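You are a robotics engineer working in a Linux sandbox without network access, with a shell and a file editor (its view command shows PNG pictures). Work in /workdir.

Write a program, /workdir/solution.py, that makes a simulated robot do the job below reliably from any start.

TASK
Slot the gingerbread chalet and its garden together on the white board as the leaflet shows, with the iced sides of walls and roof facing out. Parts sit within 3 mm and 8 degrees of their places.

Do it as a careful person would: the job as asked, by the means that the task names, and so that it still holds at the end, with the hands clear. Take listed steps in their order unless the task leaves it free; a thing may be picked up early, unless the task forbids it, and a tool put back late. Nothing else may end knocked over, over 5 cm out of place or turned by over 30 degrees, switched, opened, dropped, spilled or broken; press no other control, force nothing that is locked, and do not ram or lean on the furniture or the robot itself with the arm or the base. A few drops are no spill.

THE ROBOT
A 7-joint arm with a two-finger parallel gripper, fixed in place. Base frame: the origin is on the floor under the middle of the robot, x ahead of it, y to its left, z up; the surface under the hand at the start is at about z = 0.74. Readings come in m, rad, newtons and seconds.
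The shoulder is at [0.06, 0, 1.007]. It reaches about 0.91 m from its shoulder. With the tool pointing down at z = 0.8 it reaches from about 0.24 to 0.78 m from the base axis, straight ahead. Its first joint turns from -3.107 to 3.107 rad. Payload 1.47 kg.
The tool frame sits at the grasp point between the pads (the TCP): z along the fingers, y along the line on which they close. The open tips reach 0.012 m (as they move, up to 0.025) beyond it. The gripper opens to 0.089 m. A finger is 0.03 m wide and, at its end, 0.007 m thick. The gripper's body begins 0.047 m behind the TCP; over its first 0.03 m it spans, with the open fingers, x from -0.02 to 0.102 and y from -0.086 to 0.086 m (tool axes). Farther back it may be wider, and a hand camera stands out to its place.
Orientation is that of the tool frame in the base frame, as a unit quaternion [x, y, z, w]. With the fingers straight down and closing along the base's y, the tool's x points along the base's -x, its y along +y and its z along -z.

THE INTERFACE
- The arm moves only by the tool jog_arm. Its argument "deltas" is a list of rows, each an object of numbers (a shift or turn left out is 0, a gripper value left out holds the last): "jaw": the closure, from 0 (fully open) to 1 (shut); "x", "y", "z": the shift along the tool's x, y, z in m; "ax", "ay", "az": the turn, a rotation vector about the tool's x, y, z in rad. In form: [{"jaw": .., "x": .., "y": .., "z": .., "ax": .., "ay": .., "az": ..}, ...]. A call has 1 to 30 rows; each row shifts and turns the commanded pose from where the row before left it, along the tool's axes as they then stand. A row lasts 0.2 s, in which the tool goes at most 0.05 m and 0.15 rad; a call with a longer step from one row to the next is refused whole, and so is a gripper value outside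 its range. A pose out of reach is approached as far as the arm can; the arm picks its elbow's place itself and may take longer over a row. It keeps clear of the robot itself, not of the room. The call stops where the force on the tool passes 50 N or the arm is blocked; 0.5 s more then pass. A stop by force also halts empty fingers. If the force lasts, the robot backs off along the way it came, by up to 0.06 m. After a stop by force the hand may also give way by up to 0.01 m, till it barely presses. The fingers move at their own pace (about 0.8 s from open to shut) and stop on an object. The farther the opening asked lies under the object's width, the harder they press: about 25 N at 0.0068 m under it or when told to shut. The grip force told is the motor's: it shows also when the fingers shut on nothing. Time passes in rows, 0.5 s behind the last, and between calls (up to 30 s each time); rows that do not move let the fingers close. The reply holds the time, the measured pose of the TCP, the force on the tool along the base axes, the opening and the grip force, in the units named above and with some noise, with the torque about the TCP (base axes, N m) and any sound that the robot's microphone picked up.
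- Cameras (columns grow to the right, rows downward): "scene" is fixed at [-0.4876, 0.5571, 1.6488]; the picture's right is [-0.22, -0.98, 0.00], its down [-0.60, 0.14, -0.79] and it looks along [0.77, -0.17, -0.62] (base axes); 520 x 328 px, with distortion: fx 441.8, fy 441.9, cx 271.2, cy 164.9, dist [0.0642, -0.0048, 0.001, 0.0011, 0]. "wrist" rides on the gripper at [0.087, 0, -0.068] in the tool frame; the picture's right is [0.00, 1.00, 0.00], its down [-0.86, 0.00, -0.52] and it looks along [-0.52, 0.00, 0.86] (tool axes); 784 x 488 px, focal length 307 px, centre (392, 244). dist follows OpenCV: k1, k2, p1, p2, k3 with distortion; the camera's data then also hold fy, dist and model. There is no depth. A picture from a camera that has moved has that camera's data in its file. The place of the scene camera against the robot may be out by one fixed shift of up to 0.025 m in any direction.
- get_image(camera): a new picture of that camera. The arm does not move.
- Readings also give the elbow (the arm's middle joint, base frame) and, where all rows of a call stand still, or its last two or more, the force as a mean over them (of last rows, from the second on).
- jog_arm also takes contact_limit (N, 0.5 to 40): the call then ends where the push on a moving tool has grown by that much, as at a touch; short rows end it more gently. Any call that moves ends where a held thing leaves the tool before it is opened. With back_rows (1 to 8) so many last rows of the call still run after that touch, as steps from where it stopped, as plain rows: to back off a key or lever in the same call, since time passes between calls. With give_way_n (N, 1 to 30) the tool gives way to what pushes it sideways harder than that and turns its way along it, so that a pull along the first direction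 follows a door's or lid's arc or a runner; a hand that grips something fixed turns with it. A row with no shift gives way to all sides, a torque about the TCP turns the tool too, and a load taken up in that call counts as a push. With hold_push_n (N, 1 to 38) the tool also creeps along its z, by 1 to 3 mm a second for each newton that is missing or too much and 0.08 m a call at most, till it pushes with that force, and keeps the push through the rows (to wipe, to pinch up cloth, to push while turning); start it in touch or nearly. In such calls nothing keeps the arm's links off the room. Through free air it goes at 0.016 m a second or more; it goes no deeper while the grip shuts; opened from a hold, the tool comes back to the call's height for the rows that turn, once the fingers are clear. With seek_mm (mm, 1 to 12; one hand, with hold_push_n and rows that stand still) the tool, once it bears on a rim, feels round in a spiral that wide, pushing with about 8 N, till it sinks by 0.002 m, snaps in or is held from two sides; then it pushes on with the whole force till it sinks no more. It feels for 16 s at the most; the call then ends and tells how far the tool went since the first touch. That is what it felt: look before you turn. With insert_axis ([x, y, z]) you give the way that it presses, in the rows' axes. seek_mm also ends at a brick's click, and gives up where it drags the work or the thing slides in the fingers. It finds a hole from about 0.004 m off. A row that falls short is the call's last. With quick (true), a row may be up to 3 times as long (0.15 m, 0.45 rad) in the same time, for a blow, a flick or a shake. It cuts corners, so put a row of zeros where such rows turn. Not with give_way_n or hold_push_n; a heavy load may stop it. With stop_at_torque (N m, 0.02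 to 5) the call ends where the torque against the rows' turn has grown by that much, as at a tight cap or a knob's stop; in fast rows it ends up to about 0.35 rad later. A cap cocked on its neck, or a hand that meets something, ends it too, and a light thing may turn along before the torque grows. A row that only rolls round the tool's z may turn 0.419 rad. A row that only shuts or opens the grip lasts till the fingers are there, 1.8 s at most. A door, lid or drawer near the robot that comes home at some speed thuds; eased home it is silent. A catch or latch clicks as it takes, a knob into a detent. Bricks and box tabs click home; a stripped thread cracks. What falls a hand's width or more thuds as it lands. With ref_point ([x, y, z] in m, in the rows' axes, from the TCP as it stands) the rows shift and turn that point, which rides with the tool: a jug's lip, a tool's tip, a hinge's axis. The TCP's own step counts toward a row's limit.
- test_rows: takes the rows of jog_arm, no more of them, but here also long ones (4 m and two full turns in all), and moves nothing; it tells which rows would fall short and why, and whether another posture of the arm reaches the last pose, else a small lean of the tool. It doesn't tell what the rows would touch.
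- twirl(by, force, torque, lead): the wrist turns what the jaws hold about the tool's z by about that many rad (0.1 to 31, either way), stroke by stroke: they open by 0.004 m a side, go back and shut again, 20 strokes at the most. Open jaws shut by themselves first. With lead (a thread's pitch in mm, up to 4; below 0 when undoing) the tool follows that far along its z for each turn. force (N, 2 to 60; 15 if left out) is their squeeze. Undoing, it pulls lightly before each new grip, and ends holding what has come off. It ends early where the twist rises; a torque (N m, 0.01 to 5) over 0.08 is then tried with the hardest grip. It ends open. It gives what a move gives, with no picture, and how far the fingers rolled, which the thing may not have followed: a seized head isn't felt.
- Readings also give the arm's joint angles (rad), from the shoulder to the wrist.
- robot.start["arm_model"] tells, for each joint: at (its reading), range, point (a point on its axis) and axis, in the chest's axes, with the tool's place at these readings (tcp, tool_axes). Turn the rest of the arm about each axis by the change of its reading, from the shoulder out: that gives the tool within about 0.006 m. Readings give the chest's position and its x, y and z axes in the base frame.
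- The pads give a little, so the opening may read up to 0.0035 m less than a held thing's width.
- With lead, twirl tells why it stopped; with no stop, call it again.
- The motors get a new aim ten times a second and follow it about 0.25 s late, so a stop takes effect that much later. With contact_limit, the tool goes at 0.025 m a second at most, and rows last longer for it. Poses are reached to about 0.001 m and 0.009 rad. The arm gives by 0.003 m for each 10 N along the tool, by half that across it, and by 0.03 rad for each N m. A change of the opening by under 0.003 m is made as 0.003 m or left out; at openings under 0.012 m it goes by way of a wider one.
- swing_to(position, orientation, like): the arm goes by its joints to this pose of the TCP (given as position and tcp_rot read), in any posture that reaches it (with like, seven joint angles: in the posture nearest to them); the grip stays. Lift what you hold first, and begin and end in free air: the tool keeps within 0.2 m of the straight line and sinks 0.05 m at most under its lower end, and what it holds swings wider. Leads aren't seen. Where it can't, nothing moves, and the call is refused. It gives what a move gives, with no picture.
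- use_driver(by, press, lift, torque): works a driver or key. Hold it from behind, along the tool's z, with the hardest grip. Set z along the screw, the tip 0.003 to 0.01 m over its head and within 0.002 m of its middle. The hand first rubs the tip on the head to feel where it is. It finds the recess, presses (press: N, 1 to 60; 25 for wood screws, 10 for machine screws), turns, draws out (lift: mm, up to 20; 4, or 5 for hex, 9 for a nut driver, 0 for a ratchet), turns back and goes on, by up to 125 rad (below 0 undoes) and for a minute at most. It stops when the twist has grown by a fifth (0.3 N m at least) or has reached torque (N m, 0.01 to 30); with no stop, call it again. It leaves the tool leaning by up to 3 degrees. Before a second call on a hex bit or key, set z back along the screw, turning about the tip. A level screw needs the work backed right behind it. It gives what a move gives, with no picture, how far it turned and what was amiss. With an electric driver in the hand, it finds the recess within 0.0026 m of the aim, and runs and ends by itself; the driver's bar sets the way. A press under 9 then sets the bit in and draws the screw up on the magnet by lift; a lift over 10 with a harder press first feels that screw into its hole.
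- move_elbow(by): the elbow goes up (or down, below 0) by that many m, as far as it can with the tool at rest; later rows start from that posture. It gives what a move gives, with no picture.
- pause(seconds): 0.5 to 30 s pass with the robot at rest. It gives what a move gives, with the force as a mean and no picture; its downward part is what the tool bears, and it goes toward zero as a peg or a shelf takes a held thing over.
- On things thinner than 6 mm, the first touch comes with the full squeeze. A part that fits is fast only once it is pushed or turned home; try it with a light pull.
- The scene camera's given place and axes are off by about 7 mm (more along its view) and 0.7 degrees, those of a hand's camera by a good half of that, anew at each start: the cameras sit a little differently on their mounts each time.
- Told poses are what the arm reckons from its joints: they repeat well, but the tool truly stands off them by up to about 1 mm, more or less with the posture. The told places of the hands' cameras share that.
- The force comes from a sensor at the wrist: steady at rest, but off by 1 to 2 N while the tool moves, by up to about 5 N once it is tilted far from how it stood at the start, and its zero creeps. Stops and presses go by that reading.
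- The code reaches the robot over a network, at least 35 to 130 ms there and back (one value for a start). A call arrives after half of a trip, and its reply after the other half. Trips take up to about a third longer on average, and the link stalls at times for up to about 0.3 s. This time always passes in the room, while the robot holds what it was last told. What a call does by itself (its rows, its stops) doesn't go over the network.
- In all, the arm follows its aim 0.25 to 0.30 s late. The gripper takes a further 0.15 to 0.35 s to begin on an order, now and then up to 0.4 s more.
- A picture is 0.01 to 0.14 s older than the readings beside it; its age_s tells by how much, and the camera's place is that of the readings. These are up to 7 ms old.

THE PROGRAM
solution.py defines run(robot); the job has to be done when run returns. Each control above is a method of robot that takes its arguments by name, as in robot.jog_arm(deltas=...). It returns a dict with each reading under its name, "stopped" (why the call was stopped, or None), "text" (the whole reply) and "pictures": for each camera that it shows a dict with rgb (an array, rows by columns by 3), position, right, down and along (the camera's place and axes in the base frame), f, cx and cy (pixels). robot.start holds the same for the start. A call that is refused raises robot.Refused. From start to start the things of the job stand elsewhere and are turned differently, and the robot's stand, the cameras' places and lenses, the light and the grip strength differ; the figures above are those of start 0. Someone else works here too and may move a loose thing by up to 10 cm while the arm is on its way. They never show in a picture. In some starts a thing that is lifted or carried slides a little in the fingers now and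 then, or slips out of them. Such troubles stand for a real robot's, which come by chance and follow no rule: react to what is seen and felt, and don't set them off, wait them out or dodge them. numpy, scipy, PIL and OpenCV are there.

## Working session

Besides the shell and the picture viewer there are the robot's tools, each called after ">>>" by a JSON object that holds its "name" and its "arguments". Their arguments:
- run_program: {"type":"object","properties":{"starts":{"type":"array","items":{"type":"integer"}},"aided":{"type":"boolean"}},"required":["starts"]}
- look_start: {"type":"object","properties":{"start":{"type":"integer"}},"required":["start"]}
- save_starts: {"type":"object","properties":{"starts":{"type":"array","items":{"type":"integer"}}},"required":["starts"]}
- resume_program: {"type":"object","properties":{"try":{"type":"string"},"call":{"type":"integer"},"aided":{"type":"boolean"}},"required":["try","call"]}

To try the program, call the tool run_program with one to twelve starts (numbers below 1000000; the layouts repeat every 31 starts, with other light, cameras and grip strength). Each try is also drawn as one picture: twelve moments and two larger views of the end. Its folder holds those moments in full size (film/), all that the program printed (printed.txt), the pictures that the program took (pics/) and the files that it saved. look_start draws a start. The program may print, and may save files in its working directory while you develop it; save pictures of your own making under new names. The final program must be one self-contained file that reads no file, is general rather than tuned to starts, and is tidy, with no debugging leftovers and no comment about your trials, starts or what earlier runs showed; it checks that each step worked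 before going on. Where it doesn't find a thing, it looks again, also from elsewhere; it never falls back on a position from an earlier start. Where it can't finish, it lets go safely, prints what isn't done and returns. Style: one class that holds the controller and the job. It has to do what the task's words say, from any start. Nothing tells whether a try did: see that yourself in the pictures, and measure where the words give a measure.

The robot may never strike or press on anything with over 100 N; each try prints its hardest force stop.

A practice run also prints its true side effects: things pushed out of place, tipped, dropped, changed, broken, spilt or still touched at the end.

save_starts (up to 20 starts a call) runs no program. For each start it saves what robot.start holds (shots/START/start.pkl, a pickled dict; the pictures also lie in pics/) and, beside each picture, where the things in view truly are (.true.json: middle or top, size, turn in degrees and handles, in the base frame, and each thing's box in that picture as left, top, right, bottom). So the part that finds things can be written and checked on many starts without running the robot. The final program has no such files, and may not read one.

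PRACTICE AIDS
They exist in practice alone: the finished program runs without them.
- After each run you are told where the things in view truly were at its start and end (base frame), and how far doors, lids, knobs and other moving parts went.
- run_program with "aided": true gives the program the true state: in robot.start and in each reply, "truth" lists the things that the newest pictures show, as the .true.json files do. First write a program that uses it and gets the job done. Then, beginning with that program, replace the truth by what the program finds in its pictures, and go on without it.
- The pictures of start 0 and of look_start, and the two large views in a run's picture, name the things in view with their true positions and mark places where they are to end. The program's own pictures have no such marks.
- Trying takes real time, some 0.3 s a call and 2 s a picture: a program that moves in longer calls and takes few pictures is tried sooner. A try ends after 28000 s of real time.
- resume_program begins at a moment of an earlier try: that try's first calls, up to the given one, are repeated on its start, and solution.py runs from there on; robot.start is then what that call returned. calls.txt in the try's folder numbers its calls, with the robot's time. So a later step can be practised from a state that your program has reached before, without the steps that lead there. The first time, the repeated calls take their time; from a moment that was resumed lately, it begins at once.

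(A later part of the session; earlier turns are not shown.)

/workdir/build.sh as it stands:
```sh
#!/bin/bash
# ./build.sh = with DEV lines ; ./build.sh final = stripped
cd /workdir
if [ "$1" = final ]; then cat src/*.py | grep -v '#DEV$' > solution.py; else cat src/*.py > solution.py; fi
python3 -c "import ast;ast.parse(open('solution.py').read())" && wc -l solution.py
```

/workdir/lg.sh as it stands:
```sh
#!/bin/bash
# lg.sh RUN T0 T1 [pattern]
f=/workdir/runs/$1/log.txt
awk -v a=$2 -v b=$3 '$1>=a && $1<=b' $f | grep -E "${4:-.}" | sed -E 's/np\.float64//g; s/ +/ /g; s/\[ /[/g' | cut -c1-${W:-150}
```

```bash
cd /workdir; W=170 ./lg.sh 035_start2 100 5000 'STOPOVER|TROUBLE|clasp|confirm|DROP' | tail -50; echo ------; W=170 ./lg.sh 035_start5 100 5000 'STOPOVER|TROUBLE|clasp|confirm|DROP' | tail -50
```

```text
251.8 STOPOVER ((9.262077838904027), 0.0, (0.0500000000000001), array([0., 0., 1.]), array([0.64029664, -0.0390961 , 0.74335226]))
300.1 clasp 49.1 0.3 [-0.63 0.26 0.11]
302.5 clasp 48.9 2.0 [-0.63 0.25 -0.12]
367.3 confirm red_fir 1.43 [0.64 -0.01 0.74] [0. 1. -0.] err [0. -0.2 -0.2] tilt 90 yaw 1.0 None
367.3 STOPOVER ((1.000048784805093), 0.0, 0.039, array([0., 0., 1.]), array([0.33092016, 0.27630595, 0.76563778]))
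416.9 clasp 38.8 2.1 [0.7 -0.47 0. ]
483.6 confirm red_fir 1.39 [0.33 0.28 0.79] [0. 0. 1.] err [-0.2 -0.1 0. ] tilt 0 yaw -103.0 None
529.2 clasp 4.8 23.2 [0.11 -0.03 -0.17]
531.6 clasp 5.2 4.0 [0.13 -0.02 -0.12]
595.5 clasp 6.0 4.6 [0.32 -0.12 -0.01]
602.6 DROP red_fir [0.43 0.5 0.9 ]
602.6 TROUBLE test drop
620.9 confirm red_fir 1.42 [0.43 0.44 0.74] [0. 1. 0.] err [0.4 -0.3 -0.4] tilt 90 yaw 19.0 None
620.9 STOPOVER ((1.441452055713309), 0.0, 0.039, array([0., 0., 1.]), array([0.33092016, 0.27630595, 0.76563778]))
665.8 clasp 39.2 2.7 [-1.01 0.68 1.09]
731.5 confirm red_fir 1.36 [0.33 0.28 0.79] [0. -0.01 1. ] err [-0.4 0.2 0.3] tilt 1 yaw 77.0 None
770.6 clasp 6.0 4.7 [0.12 0.18 -0.07]
821.6 clasp 6.0 4.5 [0.18 0.07 0.17]
828.7 DROP white_fir [0.47 0.46 0.91]
828.7 TROUBLE test drop
849.7 confirm white_fir 1.35 [0.46 0.45 0.77] [-0. -0. 1.] err [0.1 -0.2 0.1] tilt 0 yaw -46.0 None
886.9 clasp 6.0 3.7 [-0.02 -0.19 0.01]
1009.5 clasp 6.0 4.7 [-0.19 0.43 -0.38]
1018.4 DROP white_fir [0.53 0.4 0.91]
1018.4 TROUBLE test drop
1039.8 confirm white_fir 1.3 [0.55 0.41 0.76] [-0. 0.88 0.48] err [0.2 -0.3 0.1] tilt 61 yaw -54.0 None
1039.8 STOPOVER ((1.0276980073200674), (0.40691042409267775), 0.039, array([0., 0., 1.]), array([0.48521159, 0.11311544, 0.74023638]))
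1077.1 clasp 38.8 0.1 [0.63 -0.02 1.28]
1080.3 clasp 36.4 0.9 [0.42 -0.06 1.02]
1082.7 clasp 36.8 0.6 [0.95 -0.12 1.38]
1085.1 clasp 36.0 0.6 [0.62 -0.26 0.84]
1087.7 clasp 34.0 1.9 [0.74 -0.31 1.83]
1090.3 clasp 35.1 1.3 [1.01 -0.32 1.54]
1092.7 clasp 34.9 1.0 [0.97 0.09 1.3 ]
1095.0 clasp 34.9 0.7 [0.9 -0.04 1.37]
1097.6 clasp 34.0 1.0 [0.93 -0.21 1.64]
1100.0 clasp 33.6 1.4 [0.78 0.06 1.68]
1102.6 clasp 33.2 3.3 [0.15 -0.45 1.99]
1105.2 TROUBLE the white_fir slipped out of the fingers
1124.6 confirm white_fir 1.31 [0.55 0.41 0.76] [-0.01 0.91 0.42] err [0.1 -0.6 0.4] tilt 65 yaw -51.0 None
1124.6 STOPOVER None
1124.6 TROUBLE the white_fir is not where it was
1163.8 confirm white_fir 1.33 [0.55 0.41 0.76] [-0.01 0.91 0.42] err [0.2 -0.4 0.2] tilt 65 yaw -51.0 None
1163.8 STOPOVER None
1163.8 TROUBLE the white_fir is not where it was
1202.8 confirm white_fir 1.31 [0.55 0.41 0.76] [-0.01 0.91 0.42] err [0.1 -0.5 -0.3] tilt 65 yaw -51.0 None
1202.8 STOPOVER None
1202.8 TROUBLE the white_fir is not where it was
1241.2 confirm white_fir 1.31 [0.55 0.41 0.76] [-0. 0.91 0.42] err [0.1 -0.6 0.2] tilt 65 yaw -51.0 None
1241.2 STOPOVER None
------
112.3 clasp 5.3 27.3 [0.28 0.39 0.47]
114.8 clasp 5.3 4.8 [0.24 0.45 0.42]
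122.3 DROP red_fir [0.35 0.54 0.89]
122.3 TROUBLE test drop
143.8 confirm red_fir 1.32 [0.32 0.54 0.76] [-0.15 0.88 0.45] err [-1. -0.4 0.3] tilt 63 yaw -28.0 None
143.8 STOPOVER ((13.241658382833815), (0.001212554933625603), (0.0500000000000001), array([0., 0., 1.]), array([0.57113501, 0.30606061, 0.74766004]))
190.0 clasp 49.3 2.4 [0.24 0.72 0.37]
248.8 confirm red_fir 1.45 [0.56 0.33 0.74] [0. 1. 0.] err [-0.5 -0. -0.8] tilt 90 yaw 20.0 None
248.8 STOPOVER (8.0, 0.0, 0.039, array([0., 0., 1.]), array([0.57124399, 0.30295862, 0.7430629 ]))
294.7 clasp 38.7 4.5 [0.58 0.88 0.19]
354.7 confirm red_fir 1.45 [0.56 0.33 0.74] [0. 1. 0.] err [-1. 0.4 -0.4] tilt 90 yaw 20.0 None
354.7 STOPOVER ((1.112244213756729), 0.0, 0.039, array([0., 0., 1.]), array([0.29213216, 0.43647301, 0.76545345]))
405.3 clasp 38.7 5.9 [0.65 1.41 -1.09]
408.0 TROUBLE the red_fir slipped out of the fingers
427.0 confirm red_fir 1.45 [0.56 0.33 0.74] [0. 1. -0.] err [-1.2 0.2 -0.6] tilt 90 yaw 20.0 None
427.0 STOPOVER (8.0, 0.0, 0.039, array([0., 0., 1.]), array([0.57128024, 0.30297176, 0.74307683]))
468.6 clasp 38.1 14.6 [0.62 1.13 -0.19]
471.1 clasp 38.7 2.1 [0.68 1.02 -0.16]
528.8 confirm red_fir 1.45 [0.56 0.33 0.74] [0. 1. 0.] err [-0.6 -0.3 -0.2] tilt 90 yaw 20.0 None
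528.8 STOPOVER ((1.112244213756729), 0.0, 0.039, array([0., 0., 1.]), array([0.29213216, 0.43647301, 0.76545345]))
579.4 clasp 38.7 2.2 [0.91 1.69 -1.37]
638.4 confirm red_fir 1.41 [0.29 0.44 0.79] [-0. 0. 1.] err [-1. -0.7 -0.2] tilt 0 yaw 42.0 None
680.7 clasp 5.3 26.5 [0.53 1.43 -0.23]
683.2 clasp 5.3 4.8 [0.51 1.41 -0.24]
746.7 clasp 5.9 4.1 [0.83 1.49 -0.11]
754.1 DROP red_fir [0.26 0.6 0.89]
754.1 TROUBLE test drop
772.1 confirm red_fir 1.43 [0.21 0.59 0.76] [0.18 0.89 0.41] err [-1. -0.7 0.5] tilt 66 yaw -83.0 None
772.1 STOPOVER None
772.1 TROUBLE the red_fir is not where it was
816.4 confirm red_fir 1.42 [0.21 0.59 0.76] [0.18 0.89 0.41] err [-1. -0.8 0.6] tilt 66 yaw -83.0 None
816.4 STOPOVER None
816.4 TROUBLE the red_fir is not where it was
858.5 confirm red_fir 1.41 [0.21 0.59 0.76] [0.18 0.9 0.4 ] err [-1. -0.8 0.6] tilt 66 yaw -83.0 None
858.5 STOPOVER None
858.5 TROUBLE the red_fir is not where it was
900.2 confirm red_fir 1.4 [0.21 0.59 0.76] [0.19 0.89 0.41] err [-1. -0.9 0.4] tilt 66 yaw -83.0 None
900.2 STOPOVER None
```

```bash
cd /workdir; ./build.sh final; awk 'length>120' solution.py | wc -l; (timeout 560 python3 t8.py 0 4 7 8 16 21 2>&1 | tail -40)
```

```text
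2131 solution.py
0
0: .......pl 3.7/p10 be 3.9/p20 ch 0.0 ./p10...to 3.8/p10  [7s]
4: .......PARK:to 0.0 ..STOP:ch 0.3+0.0/w23 laid86 hand0 PARK:ch 8.2/p56 ch 0.0 ./p10...to 3.1/p10  [9s]
7: ...../p20..PARK:to 0.0 pl 4.9/p20 /p20.STOP:ch 1.0+1.6/w21 laid86 hand0 PARK:ch 8.2/p56 ch 0.0 ./p10...to 0.8/p10  [8s]
8: .......PARK:ch 0.0 ./p10.ch 0.0 ....to 5.8/p53  [1s]
16: .....pl 3.9/p20 .PARK:ch 1.3/p10 pl 6.1/p20 .ch 0.0 ./p10...to 0.8/p10  [3s]
21: ........DRAG:be 60/l15 .ch 0.0 ....to 5.1/p10  [8s]
```

```bash
cd /workdir; sed -n 1,600p solution.py | cut -c1-125 | head -c 29000
```

```text
"""Builds the gingerbread chalet and its garden on the white board.

Every part is known by its shape.  The wrist camera is calibrated on the board; parts are found by
colour and measured by fitting their edges.  Before each insertion the held part and the house are
measured in one picture.  Lengths are in metres, except in the drawings of the parts (millimetres).
"""
import contextlib
import itertools
from types import SimpleNamespace as Record

import cv2
import numpy as np
from scipy.optimize import least_squares
from scipy.spatial.transform import Rotation

MM = 1e-3
PI = np.pi
UP = np.array([0.0, 0.0, 1.0])
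FULL = 0.089


def rot(*vector):
    return cv2.Rodrigues(np.ravel(vector).astype(float))[0]


def rotvec(R):
    return Rotation.from_matrix(R[:3, :3]).as_rotvec()


def pose(p=(0, 0, 0), R=None):
    M = np.eye(4)
    M[:3, 3] = p
    if R is not None:
        M[:3, :3] = R
    return M


def twist(x):
    return pose(x[:3], rot(x[3:]))


def untwist(M):
    return np.r_[M[:3, 3], rotvec(M)]


def inv(M):
    return pose(-M[:3, :3].T @ M[:3, 3], M[:3, :3].T)


def apply(M, points):
    return np.asarray(points) @ M[:3, :3].T + M[:3, 3]


def shifted(M, shift):
    return pose(M[:3, 3] + shift, M[:3, :3])


def norm(v):
    return np.linalg.norm(v, axis=-1)


def unit(v):
    return v / np.maximum(norm(v), 1e-12)[..., None]


def wrap(angle):
    return (angle + PI) % (2 * PI) - PI


def level(v):
    return v * [1.0, 1.0, 0.0]


def without(things, left_out):
    return [t for t in things if not any(t is other for other in left_out)]


def downward(heading):
    """Tool axes with the fingers down and the camera looking toward the heading."""
    return rot(0, 0, heading) @ np.diag([-1.0, 1.0, -1.0])


def rect(cx, cy, w, h):
    return [(cx - w / 2, cy - h / 2), (cx + w / 2, cy - h / 2), (cx + w / 2, cy + h / 2), (cx - w / 2, cy + h / 2)]


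def octagon(cx, cy, across):
    r = across / 2 / np.cos(PI / 8)
    return [(cx + r * np.cos(a), cy + r * np.sin(a)) for a in (np.arange(8) + 0.5) * PI / 4]


def mirrored(half):
    """A counter-clockwise outline from its right half, given from the bottom up."""
    return list(half) + [(-x, y) for x, y in reversed(half)]


def inside(points, a, b):
    """Even-odd test of 2-D points against the closed rings made of the segments a-b."""
    x, y = points[:, :1], points[:, 1:2]
    straddle = (a[:, 1] > y) != (b[:, 1] > y)
    rise = np.where(b[:, 1] == a[:, 1], 1.0, b[:, 1] - a[:, 1])
    return (straddle & (x < a[:, 0] + (y - a[:, 1]) * (b[:, 0] - a[:, 0]) / rise)).sum(1) % 2 == 1


def prism(outline, lo, hi, colour, holes=(), upright=False):
    """An outline in x-y drawn out along z, or an upright one in x-z drawn out along y."""
    rings = [np.array(outline) * MM] + [np.array(h)[::-1] * MM for h in holes]
    return Record(a=np.vstack(rings), b=np.vstack([np.roll(r, -1, 0) for r in rings]),
                  before=np.vstack([np.roll(r, 1, 0) for r in rings]), lo=lo * MM, hi=hi * MM, colour=colour,
                  axes=rot(PI / 2, 0, 0) if upright else np.eye(3))


def blocked(solid, eye, points):
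    """Which of the points the prism hides from the eye."""
    e, p = eye @ solid.axes, points @ solid.axes
    d = e - p
    lo = np.r_[solid.a.min(0), solid.lo]
    hi = np.r_[solid.a.max(0), solid.hi]
    d = np.where(np.abs(d) < 1e-9, 1e-9, d)
    t0, t1 = (lo - p) / d, (hi - p) / d
    enter, leave = np.maximum(np.minimum(t0, t1).max(1), 0), np.minimum(np.maximum(t0, t1).min(1), 1)
    hit = enter < leave
    k = np.flatnonzero(hit)
    if len(k):
        s = p[k, :2] + (enter[k, None] + 1e-6) * d[k, :2]
        r = (leave[k] - enter[k])[:, None] * d[k, :2]
        side, q = solid.b - solid.a, solid.a[None] - s[:, None]
        den = r[:, None, 0] * side[:, 1] - r[:, None, 1] * side[:, 0]
        den = np.where(np.abs(den) < 1e-15, 1e-15, den)
        t = (q[..., 0] * side[:, 1] - q[..., 1] * side[:, 0]) / den
        u = (q[..., 0] * r[:, None, 1] - q[..., 1] * r[:, None, 0]) / den
        hit[k] = ((t > 0) & (t < 1) & (u >= 0) & (u <= 1)).any(1) | inside(s, solid.a, solid.b)
    return hit


def prism_edges(solid, step):
    """Rows of point, direction and the normals of the two faces that meet there."""
    rows = []

    def line(p, q, n1, n2):
        length = norm(q - p)
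        count = int(round(length / step + 0.1))
        for t in (np.arange(count) + 0.5) / max(count, 1):
            rows.append([p + t * (q - p), (q - p) / length, n1, n2])

    for o, a, b in zip(solid.before, solid.a, solid.b):
        out, last = (np.r_[unit(np.array([v[1], -v[0]])), 0] for v in (b - a, a - o))
        line(np.r_[a, solid.hi], np.r_[b, solid.hi], UP, out)
        line(np.r_[b, solid.lo], np.r_[a, solid.lo], -UP, out)
        if out @ last < 0.95:
            line(np.r_[a, solid.lo], np.r_[a, solid.hi], last, out)
    return np.array(rows) @ solid.axes.T


def prism_faces(solid, step):
    """Rows of point and normal, spread over the faces."""
    lo, hi = solid.a.min(0), solid.a.max(0)
    spread = [l + (h - l) * (np.arange(n) + 0.5) / n for l, h in zip(np.r_[lo, solid.lo], np.r_[hi, solid.hi])
              for n in [max(1, int(round((h - l) / step)))]]
    grid = np.array(list(itertools.product(*spread[:2])))
    rows = [[np.r_[g, w], n] for g in grid[inside(grid, solid.a, solid.b)]
            for w, n in ((solid.hi, UP), (solid.lo, -UP))]
    for a, b in zip(solid.a, solid.b):
        count = int(round(norm(b - a) / step))
        out = np.r_[unit(np.array([b[1] - a[1], a[0] - b[0]])), 0]
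        rows += [[np.r_[a + (i + 0.5) / count * (b - a), w], out] for i in range(count) for w in spread[2]]
    return np.array(rows) @ solid.axes.T


def turned_skin(profile, sides=20):
    """Edge rows and face rows of the facets that a profile of (radius, height) sweeps about z."""
    r, z = (np.array(profile) * MM).T
    a = np.arange(sides) * 2 * PI / sides
    grid = np.stack([np.outer(r, np.cos(a)), np.outer(r, np.sin(a)), np.outer(z, np.ones(sides))], -1)
    round_step, up_step = np.roll(grid, -1, 1) - grid, grid[1:] - grid[:-1]
    normal = unit(np.cross(round_step[1:] + round_step[:-1], up_step))
    ribs = [grid[:-1] + up_step / 2, unit(up_step), np.roll(normal, 1, 1), normal]
    hoops = [(grid + round_step / 2)[1:-1], unit(round_step[1:-1]), normal[:-1], normal[1:]]
    faces = [grid[:-1] + up_step / 2 + (round_step[1:] + round_step[:-1]) / 4, normal]
    return (np.vstack([np.stack(rows, 2).reshape(-1, 4, 3) for rows in (ribs, hoops)]),
            np.stack(faces, 2).reshape(-1, 2, 3))


def shape(solids, step=2.0, turned=()):
    """A part made of prisms; for a turned part they only cast its shadow and profiles give its look."""
    skins = ([(*turned_skin(profile), colour) for profile, colour in turned]
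             or [(prism_edges(s, step * MM), prism_faces(s, 2 * step * MM), s.colour) for s in solids])
    edges, faces = (np.vstack([skin[k] for skin in skins]) for k in (0, 1))
    edge_colours, face_colours = (np.concatenate([[skin[2]] * len(skin[k]) for skin in skins]) for k in (0, 1))
    points = np.vstack([edges[:, 0], faces[:, 0]])
    outward = unit(edges[:, 2] + edges[:, 3])
    outer = (points @ outward.T).max(0) - (edges[:, 0] * outward).sum(1) < 2.5 * MM
    return Record(solids=solids, outer=outer, edges=edges, faces=faces, edge_colours=edge_colours,
                  face_colours=face_colours, points=points, middle=(points.min(0) + points.max(0)) / 2,
                  radius=norm(np.ptp(points, axis=0)) / 2)


def rounded(width, depth, radius):
    arc = np.linspace(0, PI / 2, 5)
    return [(sx * (width / 2 - radius) + radius * np.cos(a + k * PI / 2),
             sy * (depth / 2 - radius) + radius * np.sin(a + k * PI / 2))
            for k, (sx, sy) in enumerate(((1, 1), (-1, 1), (-1, -1), (1, -1))) for a in arc]


GINGER, WHITE, GREEN, RED, WOOD = range(5)
PITCH = np.radians(28.0)
PEGS = [np.array([53.0, 59.7]), np.array([24.7, 74.8])]
HOUSE_Y, WALL_X, GABLE_Y, RIDGE_Z = 25.0, 46.0, 42.0, 83.0


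def roof_peg(foot):
    down, out = np.array([np.cos(PITCH), -np.sin(PITCH)]), np.array([np.sin(PITCH), np.cos(PITCH)])
    return [tuple(foot + u * down + v * out) for u, v in ((6, 0), (6, 8), (5, 9), (-5, 9), (-6, 8), (-6, 0))]


FIR_SIDE = [(25, 0), (25, 4), (15, 23), (19.5, 23), (10.7, 43), (14.5, 43), (8.2, 64)]
STEM = [(0, -9), (3, -9), (4.1, -7.9), (4.1, -4), (4.1, 0), (7.5, 0), (7.3, 5), (6.6, 10), (5.9, 16.3)]
CAP = [(5.9, 16.3)] + [(12.8 * np.cos(a) ** 0.8, 16.3 + 13.3 * np.sin(a)) for a in np.linspace(0, 1.57, 9)]
SHAPES = dict(
    board=shape([prism(mirrored([(118, -100), (126.5, -96.5), (130, -88), (130, 88), (126.5, 96.5), (118, 100)]),
                       -16, 0, WHITE,
                       holes=[rect(s * WALL_X, HOUSE_Y, 8.5, 50.5) for s in (-1, 1)]
                       + [rect(s * 97, -62, 16.5, 6.5) for s in (-1, 1)] + [octagon(36, -72, 8.5)])], step=3.5),
    wall=shape([prism(mirrored([(24, -9), (25, -8), (25, 0), (56, 0), (56, 52), (48, 52), (46.4, 49.5), (46.4, 26),
                                (37.6, 26), (37.6, 49.5), (36, 52)]), -4, 4, GINGER, upright=True)]),
    gable=shape([prism(mirrored([(40, 0), (41.6, 2.5), (41.6, 26), (50.4, 26), (50.4, 2.5), (52, 0), (60, 0), (60, 56)]
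                                + roof_peg(PEGS[0]) + roof_peg(PEGS[1])
                                + [(9.3, RIDGE_Z), (4, RIDGE_Z), (4, 91), (3, 92)]), -4, 4, GINGER, upright=True)]),
    plank=shape([prism(rect(0, 0, 130, 30.7), 0, 8, GINGER, holes=[rect(s * GABLE_Y, 0, 9.3, 12.5) for s in (-1, 1)])]),
    beam=shape([prism(rect(0, 0, 130, 18), 0, 13, WHITE,
                      holes=[rect(s * GABLE_Y, 0, 9.3, 8.5) for s in (-1, 1)] + [rect(0, 0, 8.5, 8.5)])]),
    red_fir=shape([prism(mirrored([(7, -9), (8, -8), (8, 0)] + FIR_SIDE + [(5, 64), (3.4, 61.5), (3.4, 32)]),
                         -3, 3, GREEN, upright=True)], step=1.5),
    white_fir=shape([prism([(3.4, 32), (3.4, 2.5), (5, 0)] + mirrored(FIR_SIDE) + [(-5, 0), (-3.4, 2.5), (-3.4, 32)],
                           -3, 3, GREEN, upright=True)], step=1.5),
    chimney=shape([prism(rect(0, 0, 17.7, 17.7), 0, 24.7, GINGER), prism(rect(0, 0, 20.5, 20.5), 24.7, 28.1, WHITE),
                   prism(rect(0, 0, 7.7, 7.7), -9, 0, GINGER)], step=1.2),
    toadstool=shape([prism(octagon(0, 0, 6.6), -8, 0, WHITE), prism(octagon(0, 0, 11), 0.5, 17, WHITE),
                     prism(octagon(0, 0, 22), 16.8, 21, RED), prism(octagon(0, 0, 15), 21, 26, RED)],
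                    turned=[(STEM, WHITE), (CAP, RED)]),
    wall_rack=shape([prism(rounded(140, 180, 6), -22, 0, WOOD,
                           holes=[rect(0, y, w, 8.5) for y, w in ((-67.5, 50.5), (-22.5, 50.5), (22.5, 120.5),
                                                                  (67.5, 120.5))])], step=3.5),
    fir_rack=shape([prism(rounded(400, 50, 6), -22, 0, WOOD,
                          holes=[rect(x, 0, w, 6.5) for x, w in ((-145, 16.5), (-75, 50.5), (-5, 16.5), (65, 50.5))]
                          + [rect(125, 0, 8.5, 8.5), octagon(170, 0, 8.5)])], step=3.5))
RACKS = dict(wall_rack=[("wall", 0, -67.5, 0), ("wall", 0, -22.5, 0), ("gable", 0, 22.5, -10), ("gable", 0, 67.5, -10)],
             fir_rack=[("red_fir", -145, 0, 0), ("white_fir", -75, 0, -10), ("red_fir", -5, 0, 0),
                       ("white_fir", 65, 0, -10)])


def tip_length(opening):
    """How far the fingertips reach beyond the TCP."""
    return np.interp(opening, [0, 0.008, 0.018, 0.031, 0.045, 0.06, 0.075, FULL],
                     [0.0248, 0.0254, 0.0256, 0.0252, 0.0238, 0.0214, 0.0177, 0.0127])


def hand_boxes(opening):
    """Low and high corners of the boxes that hold the fingers, the gripper and its camera, in tool axes."""
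    gap, tip = opening / 2 / MM, tip_length(opening) / MM
    finger = [(15.5, gap, gap + 7.5, tip - 20, tip), (16, gap, gap + 13, tip - 39, tip - 20),
              (16, gap, gap + 22, tip - 50, tip - 39), (18, gap, gap + 34, -47, tip - 50)]
    boxes = [[(-w, min(s * a, s * b), top), (w, max(s * a, s * b), end)]
             for w, a, b, top, end in finger for s in (-1, 1)]
    wide = max(50, gap + 42)
    return np.array(boxes + [[(-22, -wide, -77), (102, wide, -47)], [(-45, -62, -250), (115, 62, -77)]]) * MM


def hand_corners(M, opening):
    return apply(M, [corner for box in hand_boxes(opening) for corner in itertools.product(*box.T)])


def clearance(M, opening, points):
    """The least distance from the hand to the points; all but the fingertips count as a little bigger."""
    q = apply(inv(M), points)
    q = q[(np.abs(q[:, 1]) < 0.11) & (np.abs(q[:, 0] - 0.035) < 0.11) & (q[:, 2] < 0.036)]
    gaps = [norm(np.maximum(np.maximum(low - p, p - high), 0)).min(initial=0.01)
            for low, high in hand_boxes(opening) for p in [q[q[:, 2] < high[2] + 0.01]]]
    return min(gaps - np.array([0, 0, 0, 0, 1, 1, 2, 2, 5, 5]) * MM)


def make_view(picture, camera, hand=None, opening=FULL):
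    """A picture with its camera's pose; what the fingers hide is marked as unseen."""
    rgb, f, centre = picture["rgb"], picture["f"], np.array([picture["cx"], picture["cy"]])
    if picture.get("dist") is not None:
        lens = np.array([[f, 0, centre[0]], [0, picture.get("fy", f), centre[1]], [0, 0, 1]])
        rgb = cv2.undistort(rgb, lens, np.array(picture["dist"], float))
    view = Record(rgb=rgb, camera=camera, f=f, centre=centre, looks=None,
                  smooth=cv2.GaussianBlur(rgb.astype(np.float32), (0, 0), 0.6))
    hidden = np.zeros(rgb.shape[:2], np.uint8)
    for box in hand_boxes(opening)[:8] if hand is not None else ():
        corners = project(view, apply(hand, list(itertools.product(*box.T))))[0]
        cv2.fillConvexPoly(hidden, cv2.convexHull(np.round(corners).astype(np.int32)), 1)
    hidden[[0, -1]] = hidden[:, [0, -1]] = 1
    view.seen = cv2.dilate(hidden, np.ones((5, 5), np.uint8)) == 0
    return view


def project(view, points):
    q = apply(inv(view.camera), points)
    depth = np.maximum(q[..., 2], 1e-3)
    return view.f * q[..., :2] / depth[..., None] + view.centre, depth


def pixels(image, uv, *channel):
    """The nearest pixels; places off the picture give its rim."""
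    column, row = (np.clip(uv[..., k] + 0.5, 0, image.shape[1 - k] - 1).astype(np.int32) for k in (0, 1))
    return image[(row, column, *channel)]


def unhidden(eye, points, things):
    """Which of the points have a free line to the eye."""
    free, rays = np.ones(len(points), bool), unit(points - eye)
    for thing in things:
        back = inv(thing.pose)
        near = free & (norm(np.cross(rays, apply(thing.pose, thing.shape.middle) - eye)) < thing.shape.radius + MM)
        for solid in thing.shape.solids if near.any() else ():
            free[near] &= ~blocked(solid, apply(back, eye), apply(back, points[near]))
    return free


def in_sight(view, points, things):
    """Which of the points the view shows, with these things in the way."""
    return pixels(view.seen, project(view, points)[0]) & unhidden(view.camera[:3, 3], points, things)


def visible_edges(view, things, others=()):
    """Samples of the edges that the view shows: point, direction, and the outward normal if on an outline."""
    eye = view.camera[:3, 3]
    e = np.vstack([t.shape.edges @ t.pose[:3, :3].T + np.outer([1, 0, 0, 0], t.pose[:3, 3]) for t in things])
    sight = unit(eye - e[:, 0])
    front = (sight[:, None] * e[:, 2:]).sum(2) > 0
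    outline, normal, corner = front[:, 0] != front[:, 1], np.cross(sight, e[:, 1]), e[:, 2] + e[:, 3]
    keep = (outline | (front.all(1) & ((e[:, 2] * e[:, 3]).sum(1) < 0.6))) & (norm(normal) > 0.25)
    keep[keep] = in_sight(view, (e[:, 0] + 0.1 * MM * corner)[keep], list(things) + list(others))
    outward = unit(normal) * (np.sign((normal * corner).sum(1)) * outline)[:, None]
    return e[keep, 0], e[keep, 1], outward[keep]


def edge_matches(view, points, directions, width):
    """The strongest colour steps across each edge, within a width in metres or a few pixels."""
    uv, depth = project(view, points)
    along = unit(project(view, points + 0.1 * MM * directions)[0] - uv)
    across = along[:, ::-1] * [-1, 1]
    reach = float(np.clip(width * view.f / np.median(depth), 2.0, 30.0))
    steps = np.arange(-np.ceil(reach) - 1, np.ceil(reach) + 1.1, 0.5)
    line = uv[:, None] + steps[:, None] * across[:, None]
    profile = sum(cv2.remap(view.smooth, (line + s * along[:, None]).astype(np.float32), None, cv2.INTER_CUBIC)
                  for s in (-1.0, 0.0, 1.0)) / 3
    change = profile[:, 2:] - profile[:, :-2]
    grey = change.mean(2)
    slope = np.sqrt(grey ** 2 + 2 * ((change - grey[..., None]) ** 2).sum(2))
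    a, b, c = slope[:, :-2], slope[:, 1:-1], slope[:, 2:]
    strength = b / (profile[:, 2:-2].mean(2) + 40) * (b > a) * (b >= c) * pixels(view.seen, line[:, 2:-2])
    offset = steps[2:-2] + 0.25 * (a - c) / np.minimum(a - 2 * b + c, -1e-6)
    best = np.argsort(-strength, 1)[:, :4]
    strength, offset = np.take_along_axis(strength, best, 1), np.take_along_axis(offset, best, 1)
    return Record(across=across, reach=reach, weight=np.clip((strength - 0.025) / 0.1, 0, 1),
                  found=(uv * across).sum(1)[:, None] + np.clip(offset, -99, 99))


def moved(things, change):
    return [thing_of(t.kind, change @ t.pose) for t in things]


def fit_edges(things, frame, views, spread, widths, others=()):
    """Moves the things together with a frame until their edges lie on those in the views.

    The spread says how far each of the frame's six coordinates is expected to be off.  Outlines may look
    a little swollen or shrunk, which must not be taken for nearness."""
    now, swell, stiffness = frame, 0.0, np.diag(np.r_[spread, 0.3 * MM] ** -2.0)
    information, hits = stiffness, []
    for width in widths:
        sets = []
        for view in views:
            points, directions, outward = visible_edges(view, moved(things, now @ inv(frame)), others)
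            if len(points) >= 8:
                sorts = np.c_[norm(outward) > 0, np.abs(directions @ now[:3, 1]) > 0.7]
                match = edge_matches(view, points + swell * outward, directions, width)
                sets.append((view, apply(inv(now), points), outward @ now[:3, :3], sorts, match))
        for narrowing in (0.6, 0.5, 0.4, 0.3, 0.25, 0.25):
            information, pull, hits = stiffness.copy(), -stiffness @ np.r_[untwist(inv(frame) @ now), swell], []
            for view, local, side, sorts, match in sets:
                uv, depth = project(view, apply(now, local + swell * side))
                miss = match.found - (uv * match.across).sum(1)[:, None]
                sigma = max(narrowing * match.reach, 0.55)
                weight = match.weight * np.exp(-0.5 * (miss / sigma) ** 2)
                hits.append(np.c_[weight.max(1) > 0.1, sorts])
                weight /= (weight.sum(1, keepdims=True) + 0.25) * sigma ** 2 * 4
                slope = np.c_[view.f * match.across, -((uv - view.centre) * match.across).sum(1)] / depth[:, None]
                slope = slope @ view.camera[:3, :3].T @ now[:3, :3]
                slope = np.c_[slope, np.cross(local, slope), (slope * side).sum(1)]
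                information += slope.T @ (slope * weight.sum(1)[:, None])
                pull += slope.T @ (weight * miss).sum(1)
            step = np.linalg.solve(information, pull)
            now, swell = now @ twist(step[:6]), swell + step[6]
    hit, outline, crosswise = np.vstack(hits + [np.zeros((0, 3), bool)]).T
    return Record(frame=now, change=now @ inv(frame), covariance=np.linalg.inv(information)[:6, :6],
                  count=int(outline.sum()), support=hit[outline].sum() / (outline.sum() + 3),
                  crosswise=hit[crosswise].sum() / (crosswise.sum() + 1))


def hand_eye(sightings, board):
    """The camera's error on its mount and the board's pose, from (told camera, fit of the board) pairs."""
    wobble = np.diag(np.square([0.5 * MM] * 3 + [0.002] * 3))
    weights = [np.linalg.cholesky(np.linalg.inv(fit.covariance + wobble)).T for _, fit in sightings]

    def misfit(x):
        rows = [w @ untwist(inv(told @ twist(x[:6]) @ fit.seen) @ board @ twist(x[6:]))
                for w, (told, fit) in zip(weights, sightings)]
        return np.r_[np.concatenate(rows), x[:3] / 0.01, x[3:6] / 0.02, x[9:11] / 0.001]

    x = least_squares(misfit, np.zeros(12), loss="soft_l1", f_scale=2.0, x_scale=MM).x
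    return twist(x[:6]), board @ twist(x[6:]), np.abs(misfit(x)[:-8]).reshape(-1, 6).max(1)


def chroma(rgb):
    tone = np.log(rgb + 5.0)
    return tone[..., :2] - tone[..., 1:]


def white_of(view):
    """The tint of the brightest things in a view that holds the board."""
    blue = view.smooth[..., 2]
    return np.median(chroma(view.smooth[blue >= np.percentile(blue, 92)]), 0)


def read_colours(view, white):
    """Notes how much each pixel looks like each of the materials."""
    def ramp(x, low, high):
        return np.clip((x - low) / (high - low), 0, 1)

    rgb = cv2.GaussianBlur(view.smooth, (0, 0), 0.7)
    a, b = np.moveaxis(chroma(rgb) - white, 2, 0)
    view.looks = np.dstack([ramp(a + b, 0.8, 1.1) * ramp(b, 0.22, 0.42),
                            ramp(a + b, 0.3, 0.14) * ramp(rgb.mean(2), 45, 80),
                            ramp(b - a, 0.45, 0.85),
                            ramp(a - b, 0.35, 0.65) * ramp(rgb[..., 0], 35, 65),
                            ramp(a + b, 0.42, 0.55) * ramp(a + b, 1.05, 0.85)]).astype(np.float32)
    view.looks[~view.seen] = -1
    return view


def discounting(view, things):
    """The view with no say on a colour wherever one of the things accounts for that colour."""
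    looks = view.looks.copy()
    for thing in things:
        uv, depth = project(view, apply(thing.pose, thing.shape.edges[:, 0]))
        if depth.min() > 0.02:
            covered = cv2.fillConvexPoly(np.zeros(looks.shape[:2], np.uint8), cv2.convexHull(uv.astype(np.int32)), 1)
            covered = cv2.dilate(covered, np.ones((4, 4), np.uint8)) > 0
            for colour in set(thing.shape.face_colours):
                looks[covered, colour] = -1
    return Record(**dict(vars(view), looks=looks))


def spread_out(rows, count):
    """So many of the rows, taken evenly from all of them."""
    return rows[(np.arange(min(count, len(rows))) * 0.6180339887 % 1 * len(rows)).astype(int)]


def probes(things, count, margin):
    """Points that should show a material's colour, and points just off the edges that should not."""
    inner, outer = [], []
    for t in things:
        R, f, e = t.pose[:3, :3].T, t.shape.faces, t.shape.edges[t.shape.outer]
        inner.append(np.c_[apply(t.pose, f[:, 0]), f[:, 1] @ R, f[:, 1] @ R, t.shape.face_colours])
        halo = e[:, 0] + margin * unit(e[:, 2] + e[:, 3])
        outer.append(np.c_[apply(t.pose, halo), e[:, 2] @ R, e[:, 3] @ R, t.shape.edge_colours[t.shape.outer]])
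    inner, outer = np.vstack(inner), np.vstack(outer)
    return spread_out(inner[inner[:, 5] > -0.5], count), spread_out(outer, count)


def colour_score(samples, frames, views, hiding=None):
    """How well the colours in the views agree with the probes, for each of many frames."""
    totals = np.zeros((2, 2, len(frames)))
    for view in views:
        relative = (inv(view.camera) @ frames).astype(np.float32)
        eyes = -np.einsum("kij,ki->kj", relative[:, :3, :3], relative[:, :3, 3])
        for total, rows, is_halo in zip(totals, samples, (False, True)):
            q = relative[:, :3, :3] @ rows[:, :3].T.astype(np.float32) + relative[:, :3, 3:]
            uv = np.moveaxis(view.f * q[:, :2] / np.maximum(q[:, 2:], 1e-3), 1, 2) + view.centre
            front = [eyes @ n.T > (rows[:, :3] * n).sum(1) for n in (rows[:, 3:6], rows[:, 6:9])]
            colours = rows[:, 9].astype(int)
            value = pixels(view.looks, uv, colours)
            used = (front[0] != front[1] if is_halo else front[0]) & (value >= 0)
            if hiding is not None:
                used[0] &= in_sight(view, apply(frames[0], rows[:, :3] + 0.2 * MM * rows[:, 3:6]), hiding[is_halo])
            weight = used * np.array([1, 0.5, 1, 1, 0.2])[colours]
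            total += (weight * value).sum(1), weight.sum(1)
    (shown, inner), (spilt, outer) = totals
    doubt = 0.08 * len(samples[0])
    return shown / (inner + doubt) - (spilt + 0.25 * doubt) / (outer + 0.5 * doubt)


def colour_scores(samples, frames, views, hiding=None):
    batches = (frames[k:k + 3000] for k in range(0, len(frames), 3000))
    return np.concatenate([colour_score(samples, batch, views, hiding) for batch in batches])


def level_frames(places, yaws):
    frames = np.tile(np.eye(4), (len(places), len(yaws), 1, 1))
    frames[..., :3, :3] = Rotation.from_rotvec(np.outer(yaws, UP)).as_matrix()
    frames[..., :3, 3] = places[:, None]
    return frames.reshape(-1, 4, 4)


def grid_around(centre, radius, step):
    span = np.arange(-radius, radius + step / 2, step)
    return centre + np.stack(np.meshgrid(span, span, [0.0]), -1)[:, :, 0]


def seeds(thing, views, centre, radius, step):
    """Places over which the views show a patch of the thing's colours that is not much wider than the thing."""
    places = grid_around(centre, radius, step)
    points = apply(thing.pose, thing.shape.points)
    lift = UP * (points[:, 2].max() - min(np.ptp(points[:, 2]) / 2, 8 * MM))
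    wide = int((np.sort(np.ptp(points, axis=0))[1] * 1.4 + 12 * MM) / step) | 1
    colours = [RED] if RED in thing.shape.face_colours else list(set(thing.shape.face_colours))
    votes, count = 0.0, 0.5
    for view in views:
        value = pixels(view.looks, project(view, places + lift)[0])[..., colours]
        patch = cv2.morphologyEx(np.maximum(value, 0), cv2.MORPH_TOPHAT, np.ones((wide, wide), np.uint8))
        votes = votes + cv2.blur(np.atleast_3d(patch).max(2), (3, 3))
        count = count + (value >= 0).all(2)
    share = (votes / count * (norm((places - SHOULDER)[..., :2]) < 0.91) * (norm(places - centre) < radius)).ravel()
    return places.reshape(-1, 3)[np.argsort(-share)[:min(2000, int((share > 0.2).sum()))]]


def colour_search(things, views, centre, radius, step, turns, keep):
    """Likely level frames for things that are given in such a frame, the best first."""
    anchor = apply(things[0].pose, things[0].shape.middle)
    if len(things) > 1 and radius < 0.2:
        anchor, places = things[-1].pose[:3, 3], grid_around(centre, radius, step).reshape(-1, 3)
        places = places[norm(places - centre) < radius]
    else:
        places = seeds(things[0], views, centre, radius, step)
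    if not len(places):
        return []
    centring = pose(anchor * [-1, -1, 0])
    samples = probes(moved(things, centring), 70, 1.3 * step)
    turn_step = min(1.3 * step / norm(samples[1][:, :2]).max(), PI / 8)
    frames = level_frames(places, np.arange(0, 2 * PI / turns, turn_step))
    score = colour_scores(samples, frames, views)
    nudges = level_frames(grid_around(np.zeros(3), step, step / 2).reshape(-1, 3), np.linspace(-1, 1, 5) * turn_step)
    samples, found = probes(moved(things, centring), 200, step), []
    while len(found) < keep and score.max() > 0.12:
        best = frames[score.argmax()]
        near = best @ nudges
        found.append(near[colour_score(samples, near, views).argmax()] @ centring)
        angle = np.arctan2(frames[:, 1, 0], frames[:, 0, 0]) - np.arctan2(best[1, 0], best[0, 0])
        score[(norm(frames[:, :2, 3] - best[:2, 3]) < max(3 * step, 0.35 * things[0].shape.radius))
              & (np.abs(wrap(angle * turns)) < turns * 0.5)] = 0
    return found


def merit(things, views, others, fit):
    """Edges and colours taken together: about 0.5 or more for a thing that is really there."""
    if things[-1].kind == "board":
        things, others = things[-1:], list(things[:-1]) + list(others)
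    hiding = [list(things) + list(others), list(others)]
    margin = 3.5 * np.median([project(v, things[0].pose[:3, 3])[1] / v.f for v in views])
    return fit.support * colour_score(probes(things, 250, max(margin, 3 * MM)), np.eye(4)[None], views, hiding)[0]


def thing_of(kind, M, base=None, seat=None):
    """A thing at a pose; base is the rack or board that it is slotted into, at its seat."""
    return Record(kind=kind, shape=SHAPES[kind], pose=M, base=base, seat=seat, face_down=False)


def resting(kind, R=np.eye(3)):
    """The part turned like that, with its middle over the origin and its lowest point at height zero."""
    shift = -R @ SHAPES[kind].middle
    shift[2] = -(SHAPES[kind].points @ R[2]).min()
    return thing_of(kind, pose(shift, R))


def detect(layout, views, centre, radius, others, keep, loose_height=1.5 * MM):
    """Where the things of the layout, which keep together, may stand: (merit, frame), the best first."""
    step = np.clip(layout[0].shape.radius / 9, 4 * MM, 12 * MM)
    turns = 2 if layout[0].kind in ("plank", "beam", "board") and len(layout) == 1 else 1
    if layout[0].kind in ("chimney", "toadsto
```

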